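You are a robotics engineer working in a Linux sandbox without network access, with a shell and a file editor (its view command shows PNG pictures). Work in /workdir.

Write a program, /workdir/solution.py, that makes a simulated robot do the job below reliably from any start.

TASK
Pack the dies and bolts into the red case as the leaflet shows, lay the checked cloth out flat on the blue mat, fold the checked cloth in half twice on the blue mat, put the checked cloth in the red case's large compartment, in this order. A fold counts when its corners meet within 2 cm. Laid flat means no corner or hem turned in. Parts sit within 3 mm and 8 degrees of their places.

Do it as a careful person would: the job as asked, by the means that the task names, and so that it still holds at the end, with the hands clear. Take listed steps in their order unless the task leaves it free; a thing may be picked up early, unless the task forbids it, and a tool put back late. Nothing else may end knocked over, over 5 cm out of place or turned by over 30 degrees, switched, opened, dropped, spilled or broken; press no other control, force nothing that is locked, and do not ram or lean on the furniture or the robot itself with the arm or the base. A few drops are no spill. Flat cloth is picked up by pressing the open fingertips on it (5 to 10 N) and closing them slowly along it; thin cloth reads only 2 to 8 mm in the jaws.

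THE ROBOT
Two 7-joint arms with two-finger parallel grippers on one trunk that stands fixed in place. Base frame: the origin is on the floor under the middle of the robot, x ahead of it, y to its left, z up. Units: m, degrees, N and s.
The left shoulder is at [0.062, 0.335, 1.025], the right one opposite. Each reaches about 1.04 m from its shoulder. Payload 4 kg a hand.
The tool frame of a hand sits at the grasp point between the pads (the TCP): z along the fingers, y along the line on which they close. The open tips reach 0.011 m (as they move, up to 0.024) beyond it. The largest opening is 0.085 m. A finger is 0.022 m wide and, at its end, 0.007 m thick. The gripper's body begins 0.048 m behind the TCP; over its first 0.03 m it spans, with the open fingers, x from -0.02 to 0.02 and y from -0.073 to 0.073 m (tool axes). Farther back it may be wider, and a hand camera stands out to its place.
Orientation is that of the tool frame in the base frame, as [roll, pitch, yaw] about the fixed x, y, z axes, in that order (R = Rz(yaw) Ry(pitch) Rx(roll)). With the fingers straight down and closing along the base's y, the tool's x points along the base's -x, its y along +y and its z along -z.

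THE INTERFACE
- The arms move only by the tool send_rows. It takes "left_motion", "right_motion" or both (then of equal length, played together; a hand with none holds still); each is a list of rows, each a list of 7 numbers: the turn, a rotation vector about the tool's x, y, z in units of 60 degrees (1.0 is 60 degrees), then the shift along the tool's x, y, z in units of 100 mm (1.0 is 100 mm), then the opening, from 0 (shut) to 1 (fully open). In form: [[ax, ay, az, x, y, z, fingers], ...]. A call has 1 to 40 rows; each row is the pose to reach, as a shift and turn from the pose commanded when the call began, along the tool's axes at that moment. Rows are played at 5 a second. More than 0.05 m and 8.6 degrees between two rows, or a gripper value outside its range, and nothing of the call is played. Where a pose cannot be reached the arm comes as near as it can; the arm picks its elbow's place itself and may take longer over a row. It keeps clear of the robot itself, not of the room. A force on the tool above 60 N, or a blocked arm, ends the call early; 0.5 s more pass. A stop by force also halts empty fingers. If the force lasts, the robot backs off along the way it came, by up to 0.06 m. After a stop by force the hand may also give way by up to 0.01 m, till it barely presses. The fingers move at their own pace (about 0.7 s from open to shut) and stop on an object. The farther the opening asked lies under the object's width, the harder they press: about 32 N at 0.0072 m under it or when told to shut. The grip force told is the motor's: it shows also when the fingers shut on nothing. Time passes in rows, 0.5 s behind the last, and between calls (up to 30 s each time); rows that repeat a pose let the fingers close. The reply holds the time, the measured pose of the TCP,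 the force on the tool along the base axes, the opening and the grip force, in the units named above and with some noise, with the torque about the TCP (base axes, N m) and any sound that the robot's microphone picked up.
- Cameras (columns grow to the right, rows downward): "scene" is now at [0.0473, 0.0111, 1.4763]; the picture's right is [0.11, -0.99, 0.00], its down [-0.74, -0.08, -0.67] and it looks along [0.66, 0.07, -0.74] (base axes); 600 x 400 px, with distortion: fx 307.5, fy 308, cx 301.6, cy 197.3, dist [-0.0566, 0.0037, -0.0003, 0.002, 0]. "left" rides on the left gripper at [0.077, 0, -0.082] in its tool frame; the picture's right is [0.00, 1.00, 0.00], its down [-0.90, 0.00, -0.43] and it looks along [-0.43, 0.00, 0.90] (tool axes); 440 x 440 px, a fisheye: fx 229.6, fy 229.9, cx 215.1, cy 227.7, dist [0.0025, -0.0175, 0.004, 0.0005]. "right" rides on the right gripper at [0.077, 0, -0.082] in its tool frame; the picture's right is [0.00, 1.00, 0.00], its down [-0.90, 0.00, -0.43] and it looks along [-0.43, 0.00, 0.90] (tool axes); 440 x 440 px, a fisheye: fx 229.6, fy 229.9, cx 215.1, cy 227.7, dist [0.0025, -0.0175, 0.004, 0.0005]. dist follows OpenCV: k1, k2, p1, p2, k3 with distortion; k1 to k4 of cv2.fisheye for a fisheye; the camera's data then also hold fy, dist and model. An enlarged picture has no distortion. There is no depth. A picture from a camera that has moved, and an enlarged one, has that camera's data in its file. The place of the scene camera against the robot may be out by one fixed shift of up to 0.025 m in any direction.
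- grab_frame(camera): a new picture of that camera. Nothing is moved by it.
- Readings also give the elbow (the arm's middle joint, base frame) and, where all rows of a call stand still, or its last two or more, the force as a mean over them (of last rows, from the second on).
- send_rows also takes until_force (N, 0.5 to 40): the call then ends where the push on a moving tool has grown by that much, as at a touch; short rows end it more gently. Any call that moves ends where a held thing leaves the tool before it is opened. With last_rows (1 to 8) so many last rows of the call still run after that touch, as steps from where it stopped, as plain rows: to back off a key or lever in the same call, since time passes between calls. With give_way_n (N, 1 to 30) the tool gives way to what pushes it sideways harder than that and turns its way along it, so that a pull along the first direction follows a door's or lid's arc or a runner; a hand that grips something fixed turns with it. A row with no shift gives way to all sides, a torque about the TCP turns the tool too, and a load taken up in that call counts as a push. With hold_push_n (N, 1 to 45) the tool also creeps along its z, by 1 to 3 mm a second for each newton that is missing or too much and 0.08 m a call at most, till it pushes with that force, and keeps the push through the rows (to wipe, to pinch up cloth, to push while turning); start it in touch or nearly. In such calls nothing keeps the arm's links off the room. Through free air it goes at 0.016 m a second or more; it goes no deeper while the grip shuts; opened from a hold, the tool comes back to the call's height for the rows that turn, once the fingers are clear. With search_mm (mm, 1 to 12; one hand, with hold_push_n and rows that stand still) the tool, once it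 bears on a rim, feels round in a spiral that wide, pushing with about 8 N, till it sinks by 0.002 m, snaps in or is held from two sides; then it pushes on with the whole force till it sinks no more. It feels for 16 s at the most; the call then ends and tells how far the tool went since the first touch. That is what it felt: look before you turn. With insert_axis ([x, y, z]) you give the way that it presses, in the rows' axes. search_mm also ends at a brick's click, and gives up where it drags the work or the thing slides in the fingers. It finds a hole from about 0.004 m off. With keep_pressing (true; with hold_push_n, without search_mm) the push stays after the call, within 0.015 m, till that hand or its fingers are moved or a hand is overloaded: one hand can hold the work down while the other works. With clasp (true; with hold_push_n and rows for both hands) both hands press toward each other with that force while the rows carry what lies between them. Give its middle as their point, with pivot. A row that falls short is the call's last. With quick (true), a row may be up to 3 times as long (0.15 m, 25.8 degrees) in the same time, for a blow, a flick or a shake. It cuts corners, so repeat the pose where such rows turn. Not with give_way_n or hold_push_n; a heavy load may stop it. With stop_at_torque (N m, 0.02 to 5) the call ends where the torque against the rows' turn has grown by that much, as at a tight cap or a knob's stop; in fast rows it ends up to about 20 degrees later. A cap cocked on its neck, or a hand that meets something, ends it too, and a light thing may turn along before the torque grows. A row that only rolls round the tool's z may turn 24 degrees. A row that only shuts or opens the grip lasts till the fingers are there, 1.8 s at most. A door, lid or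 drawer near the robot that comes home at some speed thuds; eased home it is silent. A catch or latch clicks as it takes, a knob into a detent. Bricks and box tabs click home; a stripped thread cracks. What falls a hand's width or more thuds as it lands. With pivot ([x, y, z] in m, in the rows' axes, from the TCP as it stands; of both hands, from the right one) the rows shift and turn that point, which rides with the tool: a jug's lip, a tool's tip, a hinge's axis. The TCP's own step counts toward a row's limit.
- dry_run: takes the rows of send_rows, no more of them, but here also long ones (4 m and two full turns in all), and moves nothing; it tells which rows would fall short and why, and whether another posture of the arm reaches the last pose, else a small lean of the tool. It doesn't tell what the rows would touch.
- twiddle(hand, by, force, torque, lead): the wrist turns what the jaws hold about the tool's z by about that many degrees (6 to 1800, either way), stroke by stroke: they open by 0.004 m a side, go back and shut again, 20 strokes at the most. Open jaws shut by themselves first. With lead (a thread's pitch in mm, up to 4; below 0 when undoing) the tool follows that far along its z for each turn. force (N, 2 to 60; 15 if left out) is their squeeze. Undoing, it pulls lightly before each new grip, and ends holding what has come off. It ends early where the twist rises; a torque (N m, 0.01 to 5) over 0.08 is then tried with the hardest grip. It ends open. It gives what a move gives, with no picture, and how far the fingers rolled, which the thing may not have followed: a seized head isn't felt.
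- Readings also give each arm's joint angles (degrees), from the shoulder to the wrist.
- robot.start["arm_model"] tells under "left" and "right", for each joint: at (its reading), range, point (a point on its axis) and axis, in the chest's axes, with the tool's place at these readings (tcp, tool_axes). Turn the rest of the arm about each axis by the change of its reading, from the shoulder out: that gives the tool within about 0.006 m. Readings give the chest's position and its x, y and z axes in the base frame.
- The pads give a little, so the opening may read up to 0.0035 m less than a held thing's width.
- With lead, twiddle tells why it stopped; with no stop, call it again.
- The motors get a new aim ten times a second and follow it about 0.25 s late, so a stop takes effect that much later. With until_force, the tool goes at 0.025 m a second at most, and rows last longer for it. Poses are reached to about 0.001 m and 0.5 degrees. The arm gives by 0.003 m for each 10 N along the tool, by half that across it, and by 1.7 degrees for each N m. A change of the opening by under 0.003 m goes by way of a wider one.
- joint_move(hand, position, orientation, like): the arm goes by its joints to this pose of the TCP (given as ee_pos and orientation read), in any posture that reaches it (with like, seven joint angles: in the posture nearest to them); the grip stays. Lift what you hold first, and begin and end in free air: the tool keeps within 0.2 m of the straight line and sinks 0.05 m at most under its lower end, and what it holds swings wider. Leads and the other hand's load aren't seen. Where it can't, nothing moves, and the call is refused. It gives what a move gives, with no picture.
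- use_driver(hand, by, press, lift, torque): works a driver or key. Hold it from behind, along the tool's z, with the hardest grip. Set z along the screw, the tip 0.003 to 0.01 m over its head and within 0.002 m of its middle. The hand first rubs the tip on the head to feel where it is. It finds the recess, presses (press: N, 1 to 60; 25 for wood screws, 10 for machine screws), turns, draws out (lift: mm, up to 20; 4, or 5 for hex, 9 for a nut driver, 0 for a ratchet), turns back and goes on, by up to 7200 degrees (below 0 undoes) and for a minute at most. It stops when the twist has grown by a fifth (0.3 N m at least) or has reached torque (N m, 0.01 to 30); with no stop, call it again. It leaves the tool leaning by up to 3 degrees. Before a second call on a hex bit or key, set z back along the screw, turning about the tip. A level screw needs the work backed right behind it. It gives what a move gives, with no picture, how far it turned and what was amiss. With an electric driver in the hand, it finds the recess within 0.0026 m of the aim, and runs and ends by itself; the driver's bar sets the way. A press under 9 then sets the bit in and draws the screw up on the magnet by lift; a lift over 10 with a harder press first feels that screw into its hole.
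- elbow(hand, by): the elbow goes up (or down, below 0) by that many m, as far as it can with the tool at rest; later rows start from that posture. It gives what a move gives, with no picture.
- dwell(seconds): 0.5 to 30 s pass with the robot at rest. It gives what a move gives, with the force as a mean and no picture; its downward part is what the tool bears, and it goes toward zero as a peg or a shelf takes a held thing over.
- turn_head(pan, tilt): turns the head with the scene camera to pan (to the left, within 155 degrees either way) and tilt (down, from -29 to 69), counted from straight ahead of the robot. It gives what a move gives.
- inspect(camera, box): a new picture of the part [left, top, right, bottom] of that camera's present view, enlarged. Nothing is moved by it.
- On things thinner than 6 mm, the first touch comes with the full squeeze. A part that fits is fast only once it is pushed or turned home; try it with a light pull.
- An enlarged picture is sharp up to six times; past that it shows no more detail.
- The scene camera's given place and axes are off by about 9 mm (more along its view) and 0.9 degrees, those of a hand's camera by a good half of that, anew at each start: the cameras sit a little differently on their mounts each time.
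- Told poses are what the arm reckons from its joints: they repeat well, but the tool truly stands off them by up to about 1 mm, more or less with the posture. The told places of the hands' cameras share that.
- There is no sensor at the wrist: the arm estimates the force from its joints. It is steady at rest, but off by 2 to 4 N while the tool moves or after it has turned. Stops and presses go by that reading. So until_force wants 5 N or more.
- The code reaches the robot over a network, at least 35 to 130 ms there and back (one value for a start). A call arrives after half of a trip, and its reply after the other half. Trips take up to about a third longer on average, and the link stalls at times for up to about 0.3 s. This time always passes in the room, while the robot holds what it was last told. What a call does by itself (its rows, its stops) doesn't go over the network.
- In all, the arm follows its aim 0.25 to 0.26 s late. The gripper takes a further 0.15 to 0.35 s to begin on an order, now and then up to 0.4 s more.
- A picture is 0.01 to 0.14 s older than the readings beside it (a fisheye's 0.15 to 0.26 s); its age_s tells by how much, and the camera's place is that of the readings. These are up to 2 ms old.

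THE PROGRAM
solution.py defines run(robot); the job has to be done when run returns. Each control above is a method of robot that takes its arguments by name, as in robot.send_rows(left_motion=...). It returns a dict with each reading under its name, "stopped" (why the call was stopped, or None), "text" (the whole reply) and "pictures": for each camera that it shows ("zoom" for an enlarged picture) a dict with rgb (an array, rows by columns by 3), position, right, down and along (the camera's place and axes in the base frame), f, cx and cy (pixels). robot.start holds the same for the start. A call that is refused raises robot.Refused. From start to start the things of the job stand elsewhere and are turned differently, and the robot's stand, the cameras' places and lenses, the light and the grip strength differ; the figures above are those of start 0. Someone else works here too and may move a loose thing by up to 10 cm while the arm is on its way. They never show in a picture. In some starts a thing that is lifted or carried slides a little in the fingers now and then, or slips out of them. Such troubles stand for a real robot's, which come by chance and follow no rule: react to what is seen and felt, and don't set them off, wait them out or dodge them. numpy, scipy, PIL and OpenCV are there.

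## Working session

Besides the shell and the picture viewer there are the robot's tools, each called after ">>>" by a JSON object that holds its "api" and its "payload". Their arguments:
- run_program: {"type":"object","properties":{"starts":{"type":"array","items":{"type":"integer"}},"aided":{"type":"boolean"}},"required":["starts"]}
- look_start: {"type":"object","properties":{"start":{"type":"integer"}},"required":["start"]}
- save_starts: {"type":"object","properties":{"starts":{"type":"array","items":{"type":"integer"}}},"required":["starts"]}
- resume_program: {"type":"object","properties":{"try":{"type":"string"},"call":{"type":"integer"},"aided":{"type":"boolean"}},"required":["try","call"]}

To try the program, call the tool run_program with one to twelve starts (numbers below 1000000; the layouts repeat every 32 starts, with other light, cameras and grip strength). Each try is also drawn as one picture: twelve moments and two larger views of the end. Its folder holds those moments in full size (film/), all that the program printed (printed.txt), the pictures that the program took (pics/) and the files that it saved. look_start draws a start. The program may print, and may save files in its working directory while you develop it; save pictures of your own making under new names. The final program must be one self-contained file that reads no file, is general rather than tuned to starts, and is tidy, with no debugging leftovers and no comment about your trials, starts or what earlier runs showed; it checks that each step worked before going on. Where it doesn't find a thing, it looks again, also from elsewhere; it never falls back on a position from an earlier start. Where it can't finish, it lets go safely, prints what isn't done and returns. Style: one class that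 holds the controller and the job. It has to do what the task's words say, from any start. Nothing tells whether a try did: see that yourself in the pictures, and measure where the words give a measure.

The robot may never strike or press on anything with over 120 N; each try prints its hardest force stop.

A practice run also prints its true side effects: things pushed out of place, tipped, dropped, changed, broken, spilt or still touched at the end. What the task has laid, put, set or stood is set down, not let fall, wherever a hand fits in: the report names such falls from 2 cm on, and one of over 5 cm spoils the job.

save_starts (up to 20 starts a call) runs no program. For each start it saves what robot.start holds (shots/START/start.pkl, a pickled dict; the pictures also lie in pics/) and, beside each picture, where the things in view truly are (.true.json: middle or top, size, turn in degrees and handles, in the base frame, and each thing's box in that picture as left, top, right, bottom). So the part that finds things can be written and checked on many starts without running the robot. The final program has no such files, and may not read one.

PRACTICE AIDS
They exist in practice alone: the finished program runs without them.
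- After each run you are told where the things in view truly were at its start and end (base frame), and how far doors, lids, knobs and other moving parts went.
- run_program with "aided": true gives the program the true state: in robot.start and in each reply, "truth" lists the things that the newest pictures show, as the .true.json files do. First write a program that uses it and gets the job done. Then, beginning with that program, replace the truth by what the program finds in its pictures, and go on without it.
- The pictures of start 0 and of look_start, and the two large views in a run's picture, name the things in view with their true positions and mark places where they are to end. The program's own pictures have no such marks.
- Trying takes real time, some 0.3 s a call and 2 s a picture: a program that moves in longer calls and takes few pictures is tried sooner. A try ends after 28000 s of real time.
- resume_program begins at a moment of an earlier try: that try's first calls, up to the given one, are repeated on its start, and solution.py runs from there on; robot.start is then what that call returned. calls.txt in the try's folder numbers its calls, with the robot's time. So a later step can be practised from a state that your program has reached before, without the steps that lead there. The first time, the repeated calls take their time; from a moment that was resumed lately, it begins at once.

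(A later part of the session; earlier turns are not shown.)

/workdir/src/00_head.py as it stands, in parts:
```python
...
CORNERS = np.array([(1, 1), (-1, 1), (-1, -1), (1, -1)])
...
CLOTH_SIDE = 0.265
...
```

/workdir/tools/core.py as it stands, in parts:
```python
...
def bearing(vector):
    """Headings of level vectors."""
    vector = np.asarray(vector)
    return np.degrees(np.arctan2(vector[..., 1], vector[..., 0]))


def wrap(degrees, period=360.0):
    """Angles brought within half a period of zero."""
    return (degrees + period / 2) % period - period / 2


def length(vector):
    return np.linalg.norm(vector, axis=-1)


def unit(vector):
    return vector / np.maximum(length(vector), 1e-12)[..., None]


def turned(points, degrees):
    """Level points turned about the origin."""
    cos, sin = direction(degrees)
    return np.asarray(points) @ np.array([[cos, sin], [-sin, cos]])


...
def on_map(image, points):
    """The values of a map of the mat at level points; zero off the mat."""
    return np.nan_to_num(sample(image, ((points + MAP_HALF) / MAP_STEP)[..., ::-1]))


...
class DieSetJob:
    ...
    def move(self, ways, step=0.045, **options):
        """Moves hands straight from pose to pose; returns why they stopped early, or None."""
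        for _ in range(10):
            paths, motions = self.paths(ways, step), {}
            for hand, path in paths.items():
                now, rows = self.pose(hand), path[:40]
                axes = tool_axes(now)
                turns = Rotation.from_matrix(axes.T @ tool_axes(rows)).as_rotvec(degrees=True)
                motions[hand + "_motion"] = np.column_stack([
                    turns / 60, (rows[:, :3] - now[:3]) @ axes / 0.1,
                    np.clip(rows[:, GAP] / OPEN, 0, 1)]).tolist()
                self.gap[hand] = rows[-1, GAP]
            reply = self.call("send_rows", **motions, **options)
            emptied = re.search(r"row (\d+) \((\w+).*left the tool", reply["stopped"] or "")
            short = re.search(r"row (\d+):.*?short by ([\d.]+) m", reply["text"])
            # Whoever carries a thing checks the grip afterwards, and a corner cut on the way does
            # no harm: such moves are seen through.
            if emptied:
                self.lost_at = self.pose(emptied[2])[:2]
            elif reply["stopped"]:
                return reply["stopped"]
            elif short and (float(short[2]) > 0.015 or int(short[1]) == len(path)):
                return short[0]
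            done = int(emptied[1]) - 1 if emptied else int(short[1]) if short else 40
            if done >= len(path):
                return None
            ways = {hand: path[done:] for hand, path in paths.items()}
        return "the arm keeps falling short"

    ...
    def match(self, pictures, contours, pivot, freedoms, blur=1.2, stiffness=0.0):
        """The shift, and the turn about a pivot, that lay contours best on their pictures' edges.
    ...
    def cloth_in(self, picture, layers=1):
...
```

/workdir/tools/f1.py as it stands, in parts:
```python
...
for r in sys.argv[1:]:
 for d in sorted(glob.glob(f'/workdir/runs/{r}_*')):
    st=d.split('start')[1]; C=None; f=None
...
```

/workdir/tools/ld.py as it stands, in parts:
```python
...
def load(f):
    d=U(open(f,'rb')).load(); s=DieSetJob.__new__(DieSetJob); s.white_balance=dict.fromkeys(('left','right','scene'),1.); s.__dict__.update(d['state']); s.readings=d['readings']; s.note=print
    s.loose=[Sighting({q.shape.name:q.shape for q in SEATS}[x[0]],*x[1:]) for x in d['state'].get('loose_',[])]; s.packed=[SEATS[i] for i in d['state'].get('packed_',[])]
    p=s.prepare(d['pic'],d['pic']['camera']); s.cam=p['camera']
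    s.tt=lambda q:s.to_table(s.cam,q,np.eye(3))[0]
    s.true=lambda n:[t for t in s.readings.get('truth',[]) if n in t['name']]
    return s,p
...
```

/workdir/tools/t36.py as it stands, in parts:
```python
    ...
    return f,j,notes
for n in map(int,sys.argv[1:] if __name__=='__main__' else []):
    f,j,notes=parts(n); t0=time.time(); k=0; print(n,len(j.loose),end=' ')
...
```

```bash
cd /workdir/tools && cat ws.py tv.py && python3 ws.py 051 128 138 142 146 152 | cut -c1-1500
```

```text
# compact cloth log of whole runs: ws.py RUN [starts]
import sys,re,glob,numpy as np,ast
for d in sorted(glob.glob(f'/workdir/runs/{sys.argv[1]}_*'),key=lambda d:int(d.split('start')[1])):
    st=d.split('start')[1]
    if sys.argv[2:] and st not in sys.argv[2:]: continue
    o=[];t0=None;stage=''
    for l in open(d+'/log.txt'):
        m=re.match(r'\[(\d+) (\d+)s (\d+)r\] (\S*)(.*)',l)
        if not m: continue
        n,t,real,k,r=m.groups()
        if 'leant' in l or 'blocked' in l: o.append(f'!HIT#{n}')
        if k=='CLOTH' and t0 is None: t0=t; o.append(f'[{t}s {real}r]')
        if t0 is None: continue
        if k=='CLOTH':
            a=r.split()[0]; C=np.array(ast.literal_eval(r[r.index('[['):r.index(']]')+2]))*1000; D=np.linalg.norm(C[:,None]-C,axis=-1)
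            if stage=='F1': o.append('g%d'%min(max(D[0,1],D[2,3]),max(D[0,3],D[1,2])))
            elif stage=='F2': o.append('g%d'%D.max())
            else: o.append('%d'%(100*float(a)/.265**2) if a!='None' else '-')
        elif k=='PAIR': stage=''; o.append('L'+('' if r.split()[2]=='90' else 'x'))
        elif k=='TRAIL': stage=''; o.append('T')
        elif k=='SMOOTH':
            stage=''; w=list(map(float,l.split('[')[-1].strip(' ]\n').split())); o.append('s'+('x' if abs(w[0])>abs(w[1]) else 'y')+'?'*('inf' in l))
        elif k=='IRON' and stage=='': o.append('i')
        elif k=='SHAPE': v=r.split(); o.append('(%.0f)'%float(v[-2]))
        elif k=='FOLD': stage='F1'; o.append(f'\n   F1#{n}')
        elif k=='TURN': stage='F2'; o.append(f'F2#{n}')
        elif k=='STOW': o.append(f'STOW#{n}')
        elif k=='TOP': v=re.findall(r'-?\d+\.?\d*',r); o.append('top%s,%s'%(v[0][:-1],v[1][:-1])+('!' if float(v[3])<.5 else ''))
        elif k=='RESULT': o.append(r.strip())
        elif k=='PINCH' and 'False' in r: o.append('miss')
        elif k=='TROUBLE': o.append('<<'+r.strip()[:30]+'>>')
        elif 'left the tool' in l: o.append('slip')
    print(st+':',re.sub(r'\b(L|Lx|T|sx|sy|i) (\d)',r'\1\2',' '.join(o)).replace(' (','('),f'[{t}s {real}r]')
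# tv.py cols half_mm scale run_start:n[@x,y],... top views with true corners
import sys; from ld import *
ims=[];lab=[]; cols=int(sys.argv[1]); half=int(sys.argv[2])/1000; k=float(sys.argv[3])
for a in sys.argv[4:]:
    r,_,ix=a.partition(':'); d=f'/workdir/runs/{r.replace("_","_start")}'
    for n in ix.split(','):
        f=[f for f in sorted(glob.glob(d+'/p*.pkl')) if int(f[-7:-4])<=int(n)][-1]; s,p=load(f); t=s.true('checked cloth')[0]
        c=s.tt(t['centre'])[:2]; im=top(s,p,c,half,.001/k,.005)
        for i,q in enumerate(t['own_corners']):
            q=s.tt(q); u=((c+half-q[:2])*1000*k)[::-1].round().astype(int); cv2.circle(im,tuple(u),2,[(0,255,0),(0,255,255),(255,0,255),(255,255,0)][i],-1)
            if t['lies_open']>.4: cv2.putText(im,'%d'%(q[2]*1000),tuple((u*.8+len(im)*.1).astype(int)),0,.4,(0,0,0),1)
        ims.append(im); lab.append(r[4:]+' '+f[-7:-4])
mont(ims,cols,'/workdir/view/a.png',1,lab)
128: [467s 974r] - T33 L59 L89 sy91 sy94 i93 sx98 sy97 i97 L87 sy94 sy95(26) i95(26) sx94 L91 sy94(24) sy94(19) i95(18) sy96(14) 
   F1#357 g30(14) F2#365 g48(11) top-13,-22 g41(11) top-10,-3 g41 L25 L39 L61 L69 L64 L78 L miss 77 L74 L66 L82 sy84 sx95 i i96 sy96 sx98 i i96 L [1330s 3917r]
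138: [507s 1130r] 28 L57 L91 sy97(17) sy97(13) sy98(12) 
   F1#283 g35(12) F2#291 g27(11) top-18,15 g25(13) top-18,8 g25 L slip 50 L miss 45 L58 L62 L86 sy94 sy95 i89 L91 sy97(14) sy95 i95 L86 sy92 sy95 i96(17) sy96(14) 
   F1#431 g36(17) g36 L50 L49 L38 L miss 38 L31 L37 L miss 37 L35 L [1309s 3904r]
142: [443s 991r] - T39 L58 L84 sx90 sx89 sy90 L91 sy91 sy93 i93 sx91 L87 sy90 sy94 i92 sx93 L91 sy96(11) 
   F1#353 g9(8) F2#362 g15(5) top-11,4(5) STOW#379 g147 False g147 T41 L77 L74 L miss 72 L69 L78 L miss 74 L72 L75 L84 sy94 sy93 i92 L84 sy92 sy92 sy95(19) sy [1284s 3901r]
146: [419s 910r] - T35 L46 L90 sy95(18) sy95(17) sx97(10) 
   F1#260 g23(14) F2#269 g189(47) g189 L slip 38 L76 L92 sy96 sy96 i97 sx97 sx98 i97 L91 sy94 sy97(13) 
   F1#366 g5(11) F2#375 g12(4) top-4,13 g13(5) top-4,5(5) STOW#397 top-8,1 g19 True [971s 3132r]
152: [792s 1575r] 2 T32 L42 L83 sy92 sy93 i93 sx96(6) 
   F1#375 g8(7) F2#383 g16(5) top-7,10 g12(5) top-4,4(5) STOW#405 g127 False g127 T23 L48 L90 sy92 sy96(16) sx96(11) 
   F1#459 g5(6) F2#467 g26(13) top-15,-2! g26 T26 L33 L50 L67 L82 sy84 sy94(9) 
   F1#536 g11(9) F2#544 [1440s 3912r]
```

```bash
cd /workdir/tools && N=$(grep "CLOTH" /workdir/runs/051_start142/log.txt | sed -n 4,18p | sed 's/^\[\([0-9]*\).*/\1/' | paste -sd,) && python3 tv.py 5 165 0.9 051_142:$N
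```

```text
(no output)
```

View /workdir/view/a.png

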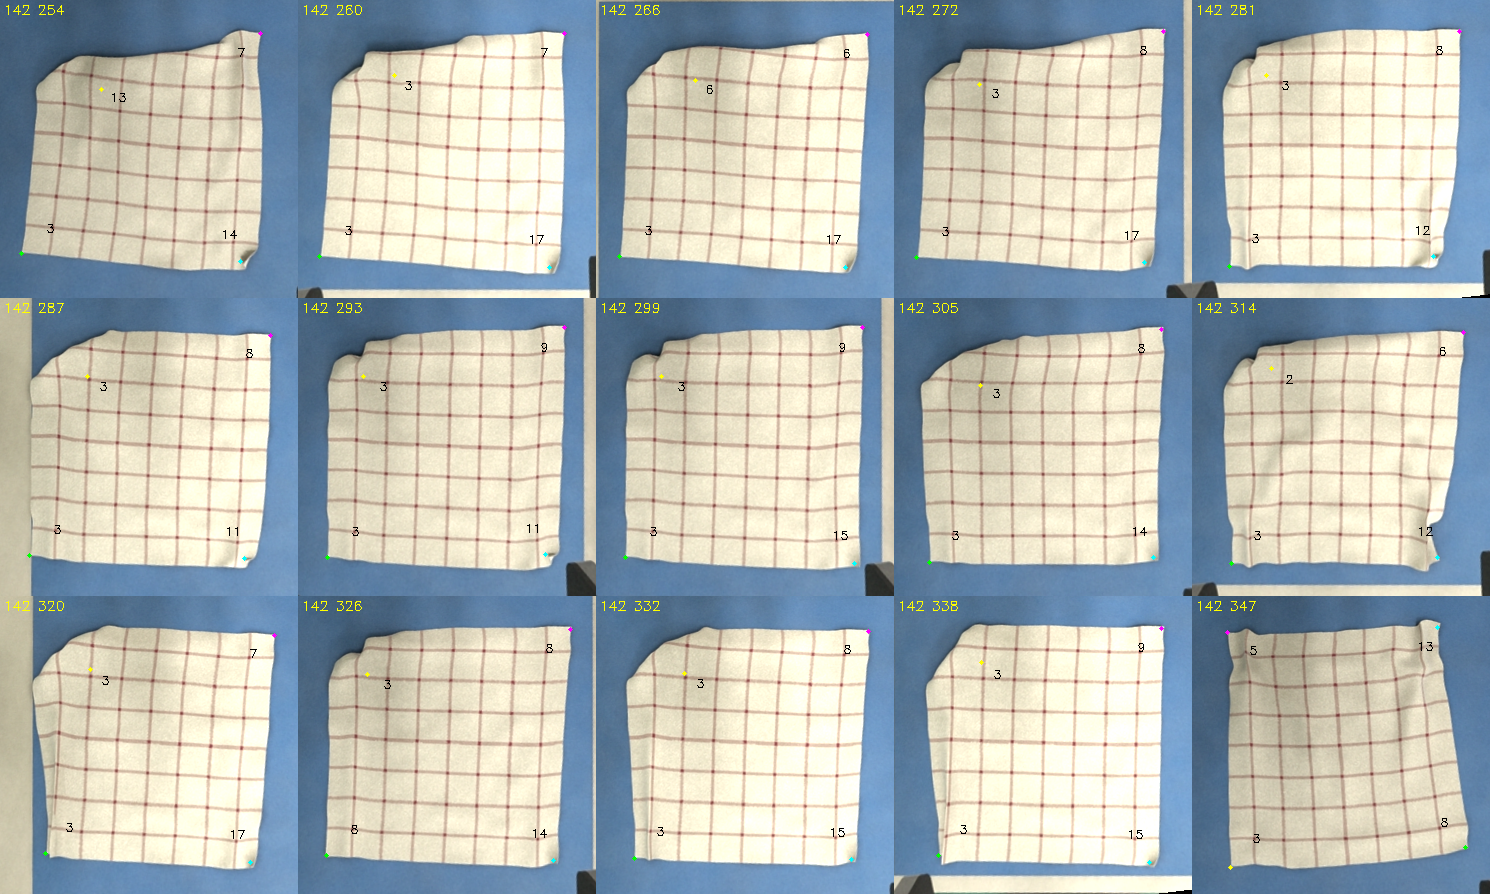

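```bash
cd /workdir/tools && cat > cn.py <<'EOF'
# per-corner defects through the spreading: cn.py RUN [starts]
import sys,os,ast; from ld import *
def seq(d):
    fn='/tmp/cn_'+d.split('/')[-1]+'.pkl'
    if os.path.exists(fn): return pickle.load(open(fn,'rb'))
    out=[];act='-'
    for l in open(d+'/log.txt'):
        m=re.match(r'\[(\d+) (\d+)s (\d+)r\] (\S*)(.*)',l)
        if not m: continue
        n,t,real,k,r=m.groups()
        if k=='PAIR':
            v=[float(x) for x in re.findall(r'-?\d+\.?\d*(?:e-?\d+)?',r)]; ac=v[2]; P=np.reshape(v[3:7],(2,2)); act='L%d'%wrap(ac-bearing(P[0]-P[1])); 
        elif k=='SPAN': span=float(r.split()[0]); act+='/%d'%(span*1e3); pend=True
        elif k=='' and act[0]=='L' and '/' in act and pend and 'send_rows' in r:
            x=float(re.search(r' l\[ *(\S+)',r)[1]); act=('S' if ac!=90 else 'E' if x>0 else 'B')+act[1:]; pend=False
        elif k=='TRAIL': act='T'
        elif k=='SMOOTH': w=np.array(list(map(float,l.split('[')[-1].strip(' ]\n').split()))); i=np.argmax(abs(w)); act='xy'[i]+'%+d'%(w[i]*1e3)
        elif k=='IRON' and act=='-': act='i'
        elif k=='TUG': act='t'
        elif k=='FOLD': act='F1'
        elif k=='TURN': act='F2'
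        elif k=='STOW': act='W'
        elif k=='CLOTH':
            if r.split()[0] not in('None','0'):
                C=np.array(ast.literal_eval(r[r.index('[['):r.index(']]')+2])); s,p=load(f'{d}/p{int(n):03d}.pkl'); c=s.cloth_in(p); e=dict(n=int(n),real=int(real),act=act,area=c.area/CLOTH_SIDE**2,C=C,outline=c.outline,tips=[tuple(t) for t in c.tips])
                if e['area']>.75:
                    start=[*c.outline.mean(0),wrap(cv2.minAreaRect(c.outline.astype(np.float32))[2],90)]
                    pl=least_squares(lambda at:(np.abs(turned(c.outline-at[:2],-at[2]))-CLOTH_SIDE/2).max(1),start,x_scale=(1,1,400),loss='soft_l1',f_scale=.003).x
                    K=turned(CLOTH_SIDE/2*CORNERS,pl[2])+pl[:2]; Q=C[length(K[:,None]-C[:,:2]).argmin(1)]
                    e.update(d=length(Q[:,:2]-K),z=Q[:,2],inside=on_map(c.depth,Q[:,:2]),K=K)
                out.append(e)
            act='-'
    pickle.dump(out,open(fn,'wb')); return out
if __name__=='__main__':
  for d in sorted(glob.glob(f'/workdir/runs/{sys.argv[1]}_*')):
    st=d.split('start')[1]
    if sys.argv[2:] and st not in sys.argv[2:]: continue
    o=[]
    for e in seq(d):
        if 'd' in e: o.append(e['act']+':%d['%(100*e['area'])+' '.join('.' if i<.004 and z<.0105 else '%d%s'%(i*1e3,'^' if z>.0105 else '') for i,z in zip(e['inside'],e['z']))+']')
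        elif e['act']=='F1': D=length(e['C'][:,None]-e['C'])*1e3; o.append('F1=%d\n  '%min(max(D[0,1],D[2,3]),max(D[0,3],D[1,2])))
    print(st,*o)
EOF
python3 cn.py 051
```

```text
128 E-85/183:89[. . . 24] y-30:91[. . . 24] y+54:94[. . . 11] i:93[. . . 21] x-36:98[. . . 6] y+15:97[. . . 6] i:97[. . . 5] B11/191:86[. . . 7] y-32:94[. . 9 9] y+57:95[. . 2^ 9] i:95[. . 1^ 10] x+21:94[. . 0^ 9] B0/193:91[. . 2^ 5] y-42:94[. . . 8] y+54:94[. . 4^ 5] i:95[. . 4^ 5] y-42:96[. . 2^ 5] F1=30
   E108/190:78[4^ 25^ 2^ 5^] L90:77[2^ 23^ . 5] E87/182:82[11 3^ . .] y+45:84[15 3^ . .] x-56:95[5^ . 15 1^] i:96[5 . 17 1^] y-21:96[4 . 18 0^] x+14:98[5 . 16 1^] i:96[2^ . 6 1^]
129 S-79/176:82[. . . .] y-65:89[4^ . 8 .] y+80:95[5^ . . .] y-68:97[4^ . . .] F1=22
  
131 S-45/194:89[. . 4 .] y+52:96[. . . .] F1=23
   S1/167:78[4 . . 12] S93/180:87[. 7 . .] y+62:94[. 7 . 1^] y-67:96[. . . .] i:94[. . . .] S90/196:90[1^ . . .] y+60:96[1^ . . .] F1=9
  
133 S17/185:76[16 . . 7] S-1/191:84[37^ . . .] y-54:89[36^ . . .] y+55:89[43 . . .] x-33:92[24^ . . .] x+14:88[25^ . . .] S82/190:91[. 8 . .] y+47:96[6 . . .] y-45:98[. . . .] F1=11
   S92/196:95[. . . .] y+50:96[. . . .] y-49:97[. . . .] F1=15
   S15/212:95[. . . .] y+44:97[2^ . . 1^] y-50:97[1^ . . 3^] i:98[. . . 3^] y+59:98[. . . 2^] x-17:96[. . . 1^] S1/197:93[. 3^ . 3^] y-52:94[. 2^ . 2^] y+61:96[. . . 2^] i:97[. . . 2^] y-56:98[. . . 2^] y+56:97[. . . 2^] i:97[. . . 2^] S-3/199:93[. . . 2^] y-48:97[2^ . . 2^] F1=17
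  
135 B20/192:86[. . . .] y+25:90[. . . .] y-57:97[. 3^ . .] F1=15
  
138 E-46/177:91[. . 4^ .] y-45:97[. . 2^ .] y+58:97[. . 3^ .] y-53:98[. . 2^ .] F1=35
   E24/164:86[. 2^ . 20] y+44:94[. 3^ . .] y-62:95[. 2^ . 5] i:89[. 2^ . 6] E0/176:91[. 2^ . 5] y+44:97[. 3^ . .] y-57:95[. 2^ . 6] i:95[. 2^ . 7] B-2/176:86[. 2^ . 5] y-45:92[. 2^ . 7] y+72:95[. 3^ . .] i:96[. 4^ . 5] y-53:96[. 2^ . 5] F1=36
  
142 E-51/193:84[37^ . 8^ .] x-38:90[27 . 7^ .] x+33:89[38 . 5^ .] y-39:90[33 . 5^ .] B3/192:91[25 . 7^ .] y+41:91[38 . 7^ .] y-72:93[24 . 10^ .] i:93[24 . 5^ .] x+16:91[41 . 4^ .] B0/187:87[23 . 2^ .] y+43:90[39 . 5^ .] y-69:94[26 . 4^ .] i:92[40 . 3^ .] x-47:93[36 . 5^ .] E91/194:91[. . . 2^] y+42:96[. . . 2^] F1=9
   E69/153:77[. 3^ . 22] B3/163:78[4^ 2^ 5 5] E-7/150:83[0^ 2^ . .] y+50:94[0^ 4^ . 1^] y-71:93[1^ 3^ . .] i:92[1^ 2^ . .] E8/163:84[0^ 3^ . 8] y+52:92[. 4^ . 1^] y-62:92[. 2^ . .] y+75:95[2^ 4^ . 6^]
144 B-1/164:76[. 19 . .] E89/197:88[. . . .] y+29:89[7 . . .] x-68:97[. . . .] y-53:96[. . . .] x+19:97[. . . .] y+49:97[. . . .] F1:88[. . . .] -:88[. . . .] x-44:97[. . . .] F1=11
   E88/220:95[. . . .] y+28:97[. . . .] F1=6
   E78/193:92[. 0^ . .] y+17:97[. 2^ . .] F1=11
  
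146 E-49/176:90[. . . .] y-49:95[. . . .] y+51:95[. . . .] x-22:97[. . . .] F1=23
   B-34/184:75[. . 2^ 13] E-8/177:92[. . . 16] y+41:96[. . . 8] y-58:96[. . . 14] i:97[. . . 14] x-48:97[. . . 10] x+14:98[. . . 14] i:98[. . . 13] B5/191:91[. . . 9] y-40:94[. . . 10] y+56:97[. . . .] F1=5
  
148
152 B14/200:83[16 . 1^ .] y-36:92[4 . . .] y+36:93[7 . . .] i:93[. . . .] x-31:96[. . . .] F1=8
   B25/188:90[. . . .] y+31:92[. . . .] y-61:96[. . 7 .] x+26:96[. . . .] F1=5
   E15/176:82[. . . .] y+44:84[. . . .] y-80:94[0^ . . .] F1=11
  
158
```

```bash
cd /workdir/tools && python3 f1.py 051 | cut -c1-150; python3 tv.py 4 160 1 051_128:357,365 051_138:283,291,431,440 051_146:260,269
```

```text
128 365 turn-1 p 12.0 12.0 [1.9, 1.7] [[12, 0], [12, 0]] side 254,248 off 5,0 top-bot L -1,-21,-1 R 10,-28,-4 botx -129,-127
        F2 [3.1]  left 0 12 0.4 -1 rel. to lowest: -7,-13,12 4,-47,3 8,-57,27 0,-47,17
129 291 turn93 p 12.0 24.0 [1.9, 1.6] [[12, 0], [24, -36]] side 249,259 off -154,149 top-bot L 5,-250,-12 R 26,-266,0 botx -123,-132
        F2 [2.4]  left 0 0 1 -1 rel. to lowest: 6,-268,13 26,-265,3 11,-262,3 18,-260,4
131 206 turn-91 p 18.0 12.0 [1.6, 1.6] [[12, 36], [12, 0]] side 265,248 off 152,-138 top-bot L 38,262,0 R 13,256,-1 botx -132,-130
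        F2 [7.2]  right 0 0 1 -1 rel. to lowest: -5,7,3 -2,-15,5 24,10,19 -1,-3,3
131 316 turn-92 p 18.0 12.0 [1.6, 1.6] [[12, 36], [12, 0]] side 264,252 off 142,-142 top-bot L 14,266,1 R 19,258,-4 botx -125,-133
        F2 [2.8]  right 0 0 1 -1 rel. to lowest: -4,10,4 5,-6,21 -4,10,12 4,2,3
133 241 turn-96 p 30.0 12.0 [1.6, 1.2] [[24, 36], [12, 0]] side 255,260 off 142,-148 top-bot L 16,259,2 R 12,259,-1 botx -126,-132
133 273 turn-95 p 30.0 12.0 [1.6, 1.6] [[24, 36], [12, 0]] side 257,255 off 140,-142 top-bot L 8,264,3 R 7,257,-7 botx -124,-130
        F2 [2.8]  right 0 0 1 -1 rel. to lowest: -2,8,6 -10,0,12 -11,6,12 4,10,4
133 462 turn-89 p 30.0 12.0 [1.6, 1.6] [[24, 36], [12, 0]] side 259,255 off 147,-138 top-bot L 18,265,2 R 18,256,-3 botx -132,-128
135 327 turn-1 p -12.0 12.0 [1.9, 1.9] [[-12, 0], [12, 0]] side 253,265 off 4,-4 top-bot L 5,-10,10 R -1,-1,1 botx -131,-132
        F2 [2.4]  left 0 6 0.4 -1 rel. to lowest: 0,2,3 -4,7,3 3,1,7 -1,13,14
138 291 turn-1 p 12.0 12.0 [1.5, 1.5] [[12, 0], [12, 0]] side 253,262 off 0,2 top-bot L 27,22,-6 R -4,26,8 botx -127,-126
        F2 [2.7]  left 0 6 0.4 -1 rel. to lowest: 0,0,4 -7,25,6 4,27,9 -6,18,3
138 439 turn0 p 12.0 12.0 [2.0, 1.5] [[12, 0], [12, 0]] side 254,249 off 5,0 top-bot L 4,-25,11 R 20,-30,-6 botx -126,-129
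142 362 turn-1 p 12.0 12.0 [1.6, 1.6] [[12, 0], [12, 0]] side 265,248 off 0,-2 top-bot L 1,-1,2 R 5,-2,8 botx -130,-131
        F2 [2.4]  left 0 6 0.4 -1 rel. to lowest: 0,0,3 2,4,7 -2,-8,13 -4,7,14
144 387 turn0 p 12.0 12.0 [1.9, 0.4]  side 262,257 off 2,4 top-bot L -230,13,-2 R -232,5,0 botx 110,113
144 403 turn0 p 12.0 12.0 [1.9, 1.6] [[12, 0], [12, 0]] side 260,262 off 2,1 top-bot L 0,8,8 R 7,3,2 botx -130,-128
        F2 [2.4]  left 0 12 0.4 -1 rel. to lowest: 2,2,3 2,12,4 1,-3,3 -7,14,5
144 481 turn5 p 12.0 12.0 [1.9, 1.9] [[12, 0], [12, 0]] side 259,260 off 1,1 top-bot L -5,-4,1 R 1,-5,0 botx -127,-133
        F2 [2.4]  left 0 6 0.4 -1 rel. to lowest: 2,1,3 -2,2,5 -2,1,20 -1,13,18
144 555 turn9 p 12.0 12.0 [1.9, 1.9] [[12, 0], [12, 0]] side 259,255 off 5,2 top-bot L 1,-3,11 R -3,-3,2 botx -129,-127
146 269 turn4 p 12.0 12.0 [1.5, 2.1] [[12, 0], [12, 0]] side 255,266 off -2,2 top-bot L 18,15,1 R 0,12,6 botx -130,-134
        F2 [1.5]  left 0 6 0.4 -1 rel. to lowest: 0,-1,3 -1,14,8 8,31,12 -25,187,3
146 375 turn-2 p 12.0 12.0 [2.1, 1.5] [[12, 0], [12, 0]] side 262,249 off 2,0 top-bot L -2,-5,1 R -3,0,3 botx -131,-128
        F2 [2.5]  left 0 6 0.4 -1 rel. to lowest: -2,4,12 -7,7,11 -7,-1,13 -7,11,14
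152 383 turn-3 p 12.0 24.0 [1.5, 1.5] [[12, 0], [24, 0]] side 259,263 off 3,0 top-bot L 2,-7,-2 R -2,-8,2 botx -123,-130
        F2 [2.9]  left 0 0 0.7 -1 rel. to lowest: 0,1,4 -1,-8,6 3,-10,9 -2,6,11
152 467 turn3 p 12.0 12.0 [2.0, 2.0] [[12, 0], [24, 0]] side 263,264 off 3,3 top-bot L 0,-5,1 R -3,4,-1 botx -131,-129
        F2 [2.4]  left 0 0 0.7 -1 rel. to lowest: 1,5,7 -5,12,4 -5,25,23 2,21,28
152 544 turn0 p 12.0 12.0 [2.0, 2.0] [[12, 0], [24, 0]] side 251,260 off 0,5 top-bot L 1,7,0 R -2,11,3 botx -129,-128
```

View /workdir/view/a.png

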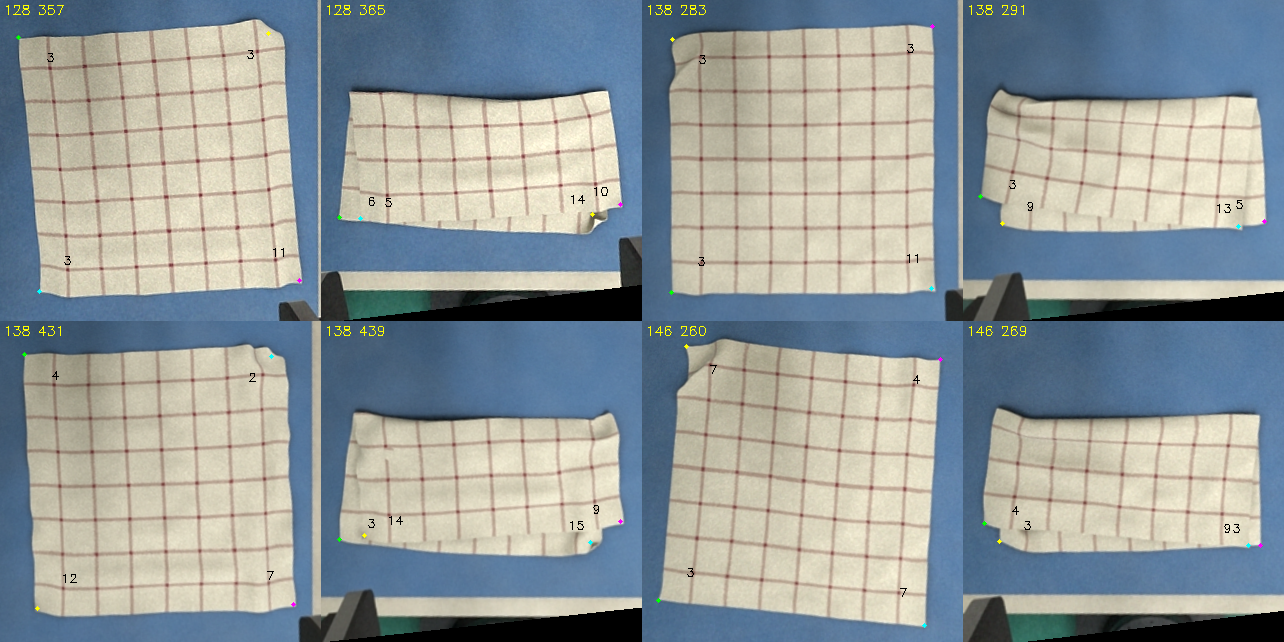

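```bash
cd /workdir/tools && cat > t39.py <<'EOF'
import sys,ast; from ld import *
for d in sorted(sum([glob.glob(f'/workdir/runs/{r}_*') for r in sys.argv[1:]],[])):
    L=open(d+'/log.txt').read().splitlines(); prev=None; F=None
    for l in L:
        m=re.match(r'\[(\d+) (\d+)s (\d+)r\] (\S*)(.*)',l)
        if not m: continue
        n,t,real,k,r=m.groups()
        if k=='FOLD': v=[float(x) for x in re.findall(r'-?\d+\.?\d*(?:e-?\d+)?',r)]; F=np.reshape(v[2:6],(2,2)); hp=v[6:10]
        elif k=='CLOTH' and '[[' in r:
            C=np.array(ast.literal_eval(r[r.index('[['):r.index(']]')+2]))
            if F is not None and r.split()[0]!='None' and float(r.split()[0])<.042:
                s,p=load(f'{d}/p{prev[0]:03d}.pkl'); c=s.cloth_in(p); u=unit(F[0]-F[1]); w=turned(u,-90); o=[];res=[]
                for e,sg in zip(F,(1,-1)):
                    sh=np.arange(-.017,.0171,.0005); P=e+sh[:,None,None]*w-sg*u*np.arange(-.008,.014,.001)[:,None]
                    o.append(-sh[on_map(c.lines,P).mean(1).argmax()]*1e3)
                    Q=prev[1][:,:2]-F.mean(0); far=np.argmax(Q@(sg*u+w)); near=np.argmax(Q@(sg*u-w)); res.append((C[near]-C[far])[:2]*1e3)
                print(d[-12:].replace('_start','_'),n,'hp',np.round(hp).astype(int),'pinch beyond line %5.1f %5.1f'%tuple(o),' top-bot x %4.0f %4.0f  y %4.0f %4.0f'%(res[0][0],res[1][0],res[0][1],res[1][1]))
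            F=None; prev=(int(n),C)
EOF
python3 t39.py 032 051 | tr -s ' ' | column -t
```

```text
bash: column: command not found
```

```bash
cd /workdir/tools && python3 t39.py 032 051 | sed 's/pinch beyond line/|/; s/top-bot//' | tr -s ' '
```

```text
032_108 180 hp [270 12 90 12] | -2.5 -4.0 x -2 -4 y -4 -3
032_108 197 hp [360 12 0 42] | 2.0 0.5 x -13 -13 y 6 6
032_108 204 hp [0] | 17.0 -1.0 x -10 -11 y 1 1
032_111 117 hp [273 12 93 12] | 2.5 6.0 x 3 2 y 0 4
032_111 131 hp [360 12 0 42] | 2.5 2.5 x 5 0 y 261 262
032_111 145 hp [360 12 0 42] | 2.5 3.0 x 8 3 y 258 259
032_111 290 hp [270 12 90 18] | -1.0 0.5 x -8 -1 y 5 8
032_111 304 hp [358 12 -2 42] | 3.5 3.0 x -9 -18 y 11 16
032_111 312 hp [0] | 17.0 17.0 x 29 49 y -32 196
032_115 195 hp [267 -12 87 12] | -1.0 -1.0 x 0 3 y -6 1
032_115 209 hp [360 12 0 42] | 2.0 1.5 x -3 -3 y -7 -7
032_115 217 hp [0] | 17.0 17.0 x -9 -15 y 0 -2
032_116 113 hp [271 12 91 12] | 0.5 2.0 x 10 0 y 7 10
032_116 127 hp [360 12 0 42] | 0.5 0.5 x -9 -6 y 18 4
032_116 135 hp [0] | 17.0 17.0 x 4 -11 y -2 -9
032_116 297 hp [271 18 91 24] | -0.0 -2.5 x -2 -2 y -5 -10
032_117 124 hp [269 12 89 12] | -3.5 -3.0 x 2 -2 y 6 8
032_117 138 hp [356 12 -4 42] | -1.0 0.5 x 5 5 y 252 252
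032_117 155 hp [359 12 -1 48] | 17.0 -2.5 x 4 4 y 3 3
032_117 162 hp [0] | 17.0 0.5 x 39 -11 y -15 -19
032_117 226 hp [270 12 90 12] | -2.0 -1.5 x -3 4 y -3 -1
032_117 237 hp [361 12 1 42] | -0.0 -2.0 x 0 9 y 252 253
032_117 251 hp [359 12 -1 48] | -17.0 -7.0 x -4 -6 y -13 3
032_117 259 hp [0] | 17.0 17.0 x 18 0 y 0 0
032_120 137 hp [264 12 84 12] | -1.0 -6.0 x -3 -4 y -4 -4
032_120 151 hp [362 12 2 42] | -0.5 0.5 x -27 -27 y 10 13
032_120 159 hp [0] | 17.0 17.0 x 0 0 y 0 0
032_120 228 hp [272 12 92 18] | -4.5 1.0 x 23 -5 y 20 14
032_121 127 hp [270 12 90 12] | -2.5 -2.0 x -2 1 y -4 -3
032_121 141 hp [361 12 1 42] | 1.0 -0.5 x -4 -4 y 258 258
032_121 247 hp [275 12 95 12] | -1.5 1.0 x 0 3 y -3 -2
032_121 258 hp [360 12 0 42] | 2.0 1.0 x -9 -1 y 258 259
051_128 365 hp [272 12 92 12] | 4.0 -4.0 x -1 10 y -21 -28
051_129 291 hp [357 12 -3 24] | 5.0 1.0 x 9 -12 y -17 -1
051_131 206 hp [ 2 18 2 12] | 1.5 2.5 x -23 2 y 1 7
051_131 316 hp [ 3 18 3 12] | -2.0 -4.0 x -3 -8 y -6 2
051_133 241 hp [ 6 30 6 12] | 0.5 -1.5 x -10 -6 y -5 -5
051_133 273 hp [ 5 30 5 12] | 5.0 1.0 x -7 -6 y -12 -5
051_133 462 hp [359 30 359 12] | 3.0 -1.5 x 4 4 y -16 -7
051_135 327 hp [271 -12 91 12] | -0.5 -1.5 x 5 -1 y -10 -1
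051_138 291 hp [272 12 92 12] | -7.5 -3.5 x 27 -4 y 22 26
051_138 439 hp [270 12 90 12] | 2.0 -3.5 x 4 20 y -25 -30
051_142 362 hp [271 12 91 12] | -0.5 -1.0 x 1 5 y -1 -2
051_144 403 hp [270 12 90 12] | -2.0 -1.0 x 0 7 y 8 3
051_144 481 hp [264 12 84 12] | 1.0 0.5 x -5 1 y -4 -5
051_144 555 hp [261 12 81 12] | 3.0 -2.0 x 1 -3 y -3 -3
051_146 269 hp [265 12 85 12] | -6.5 -2.5 x 18 0 y 15 12
051_146 375 hp [273 12 93 12] | 1.5 -4.0 x -2 -3 y -5 0
051_152 383 hp [274 12 94 24] | -5.5 -3.0 x 2 -2 y -7 -8
051_152 467 hp [267 12 87 12] | -3.0 -3.0 x 0 -3 y -5 4
051_152 544 hp [270 12 90 12] | 6.0 1.5 x 1 -2 y 7 11
```

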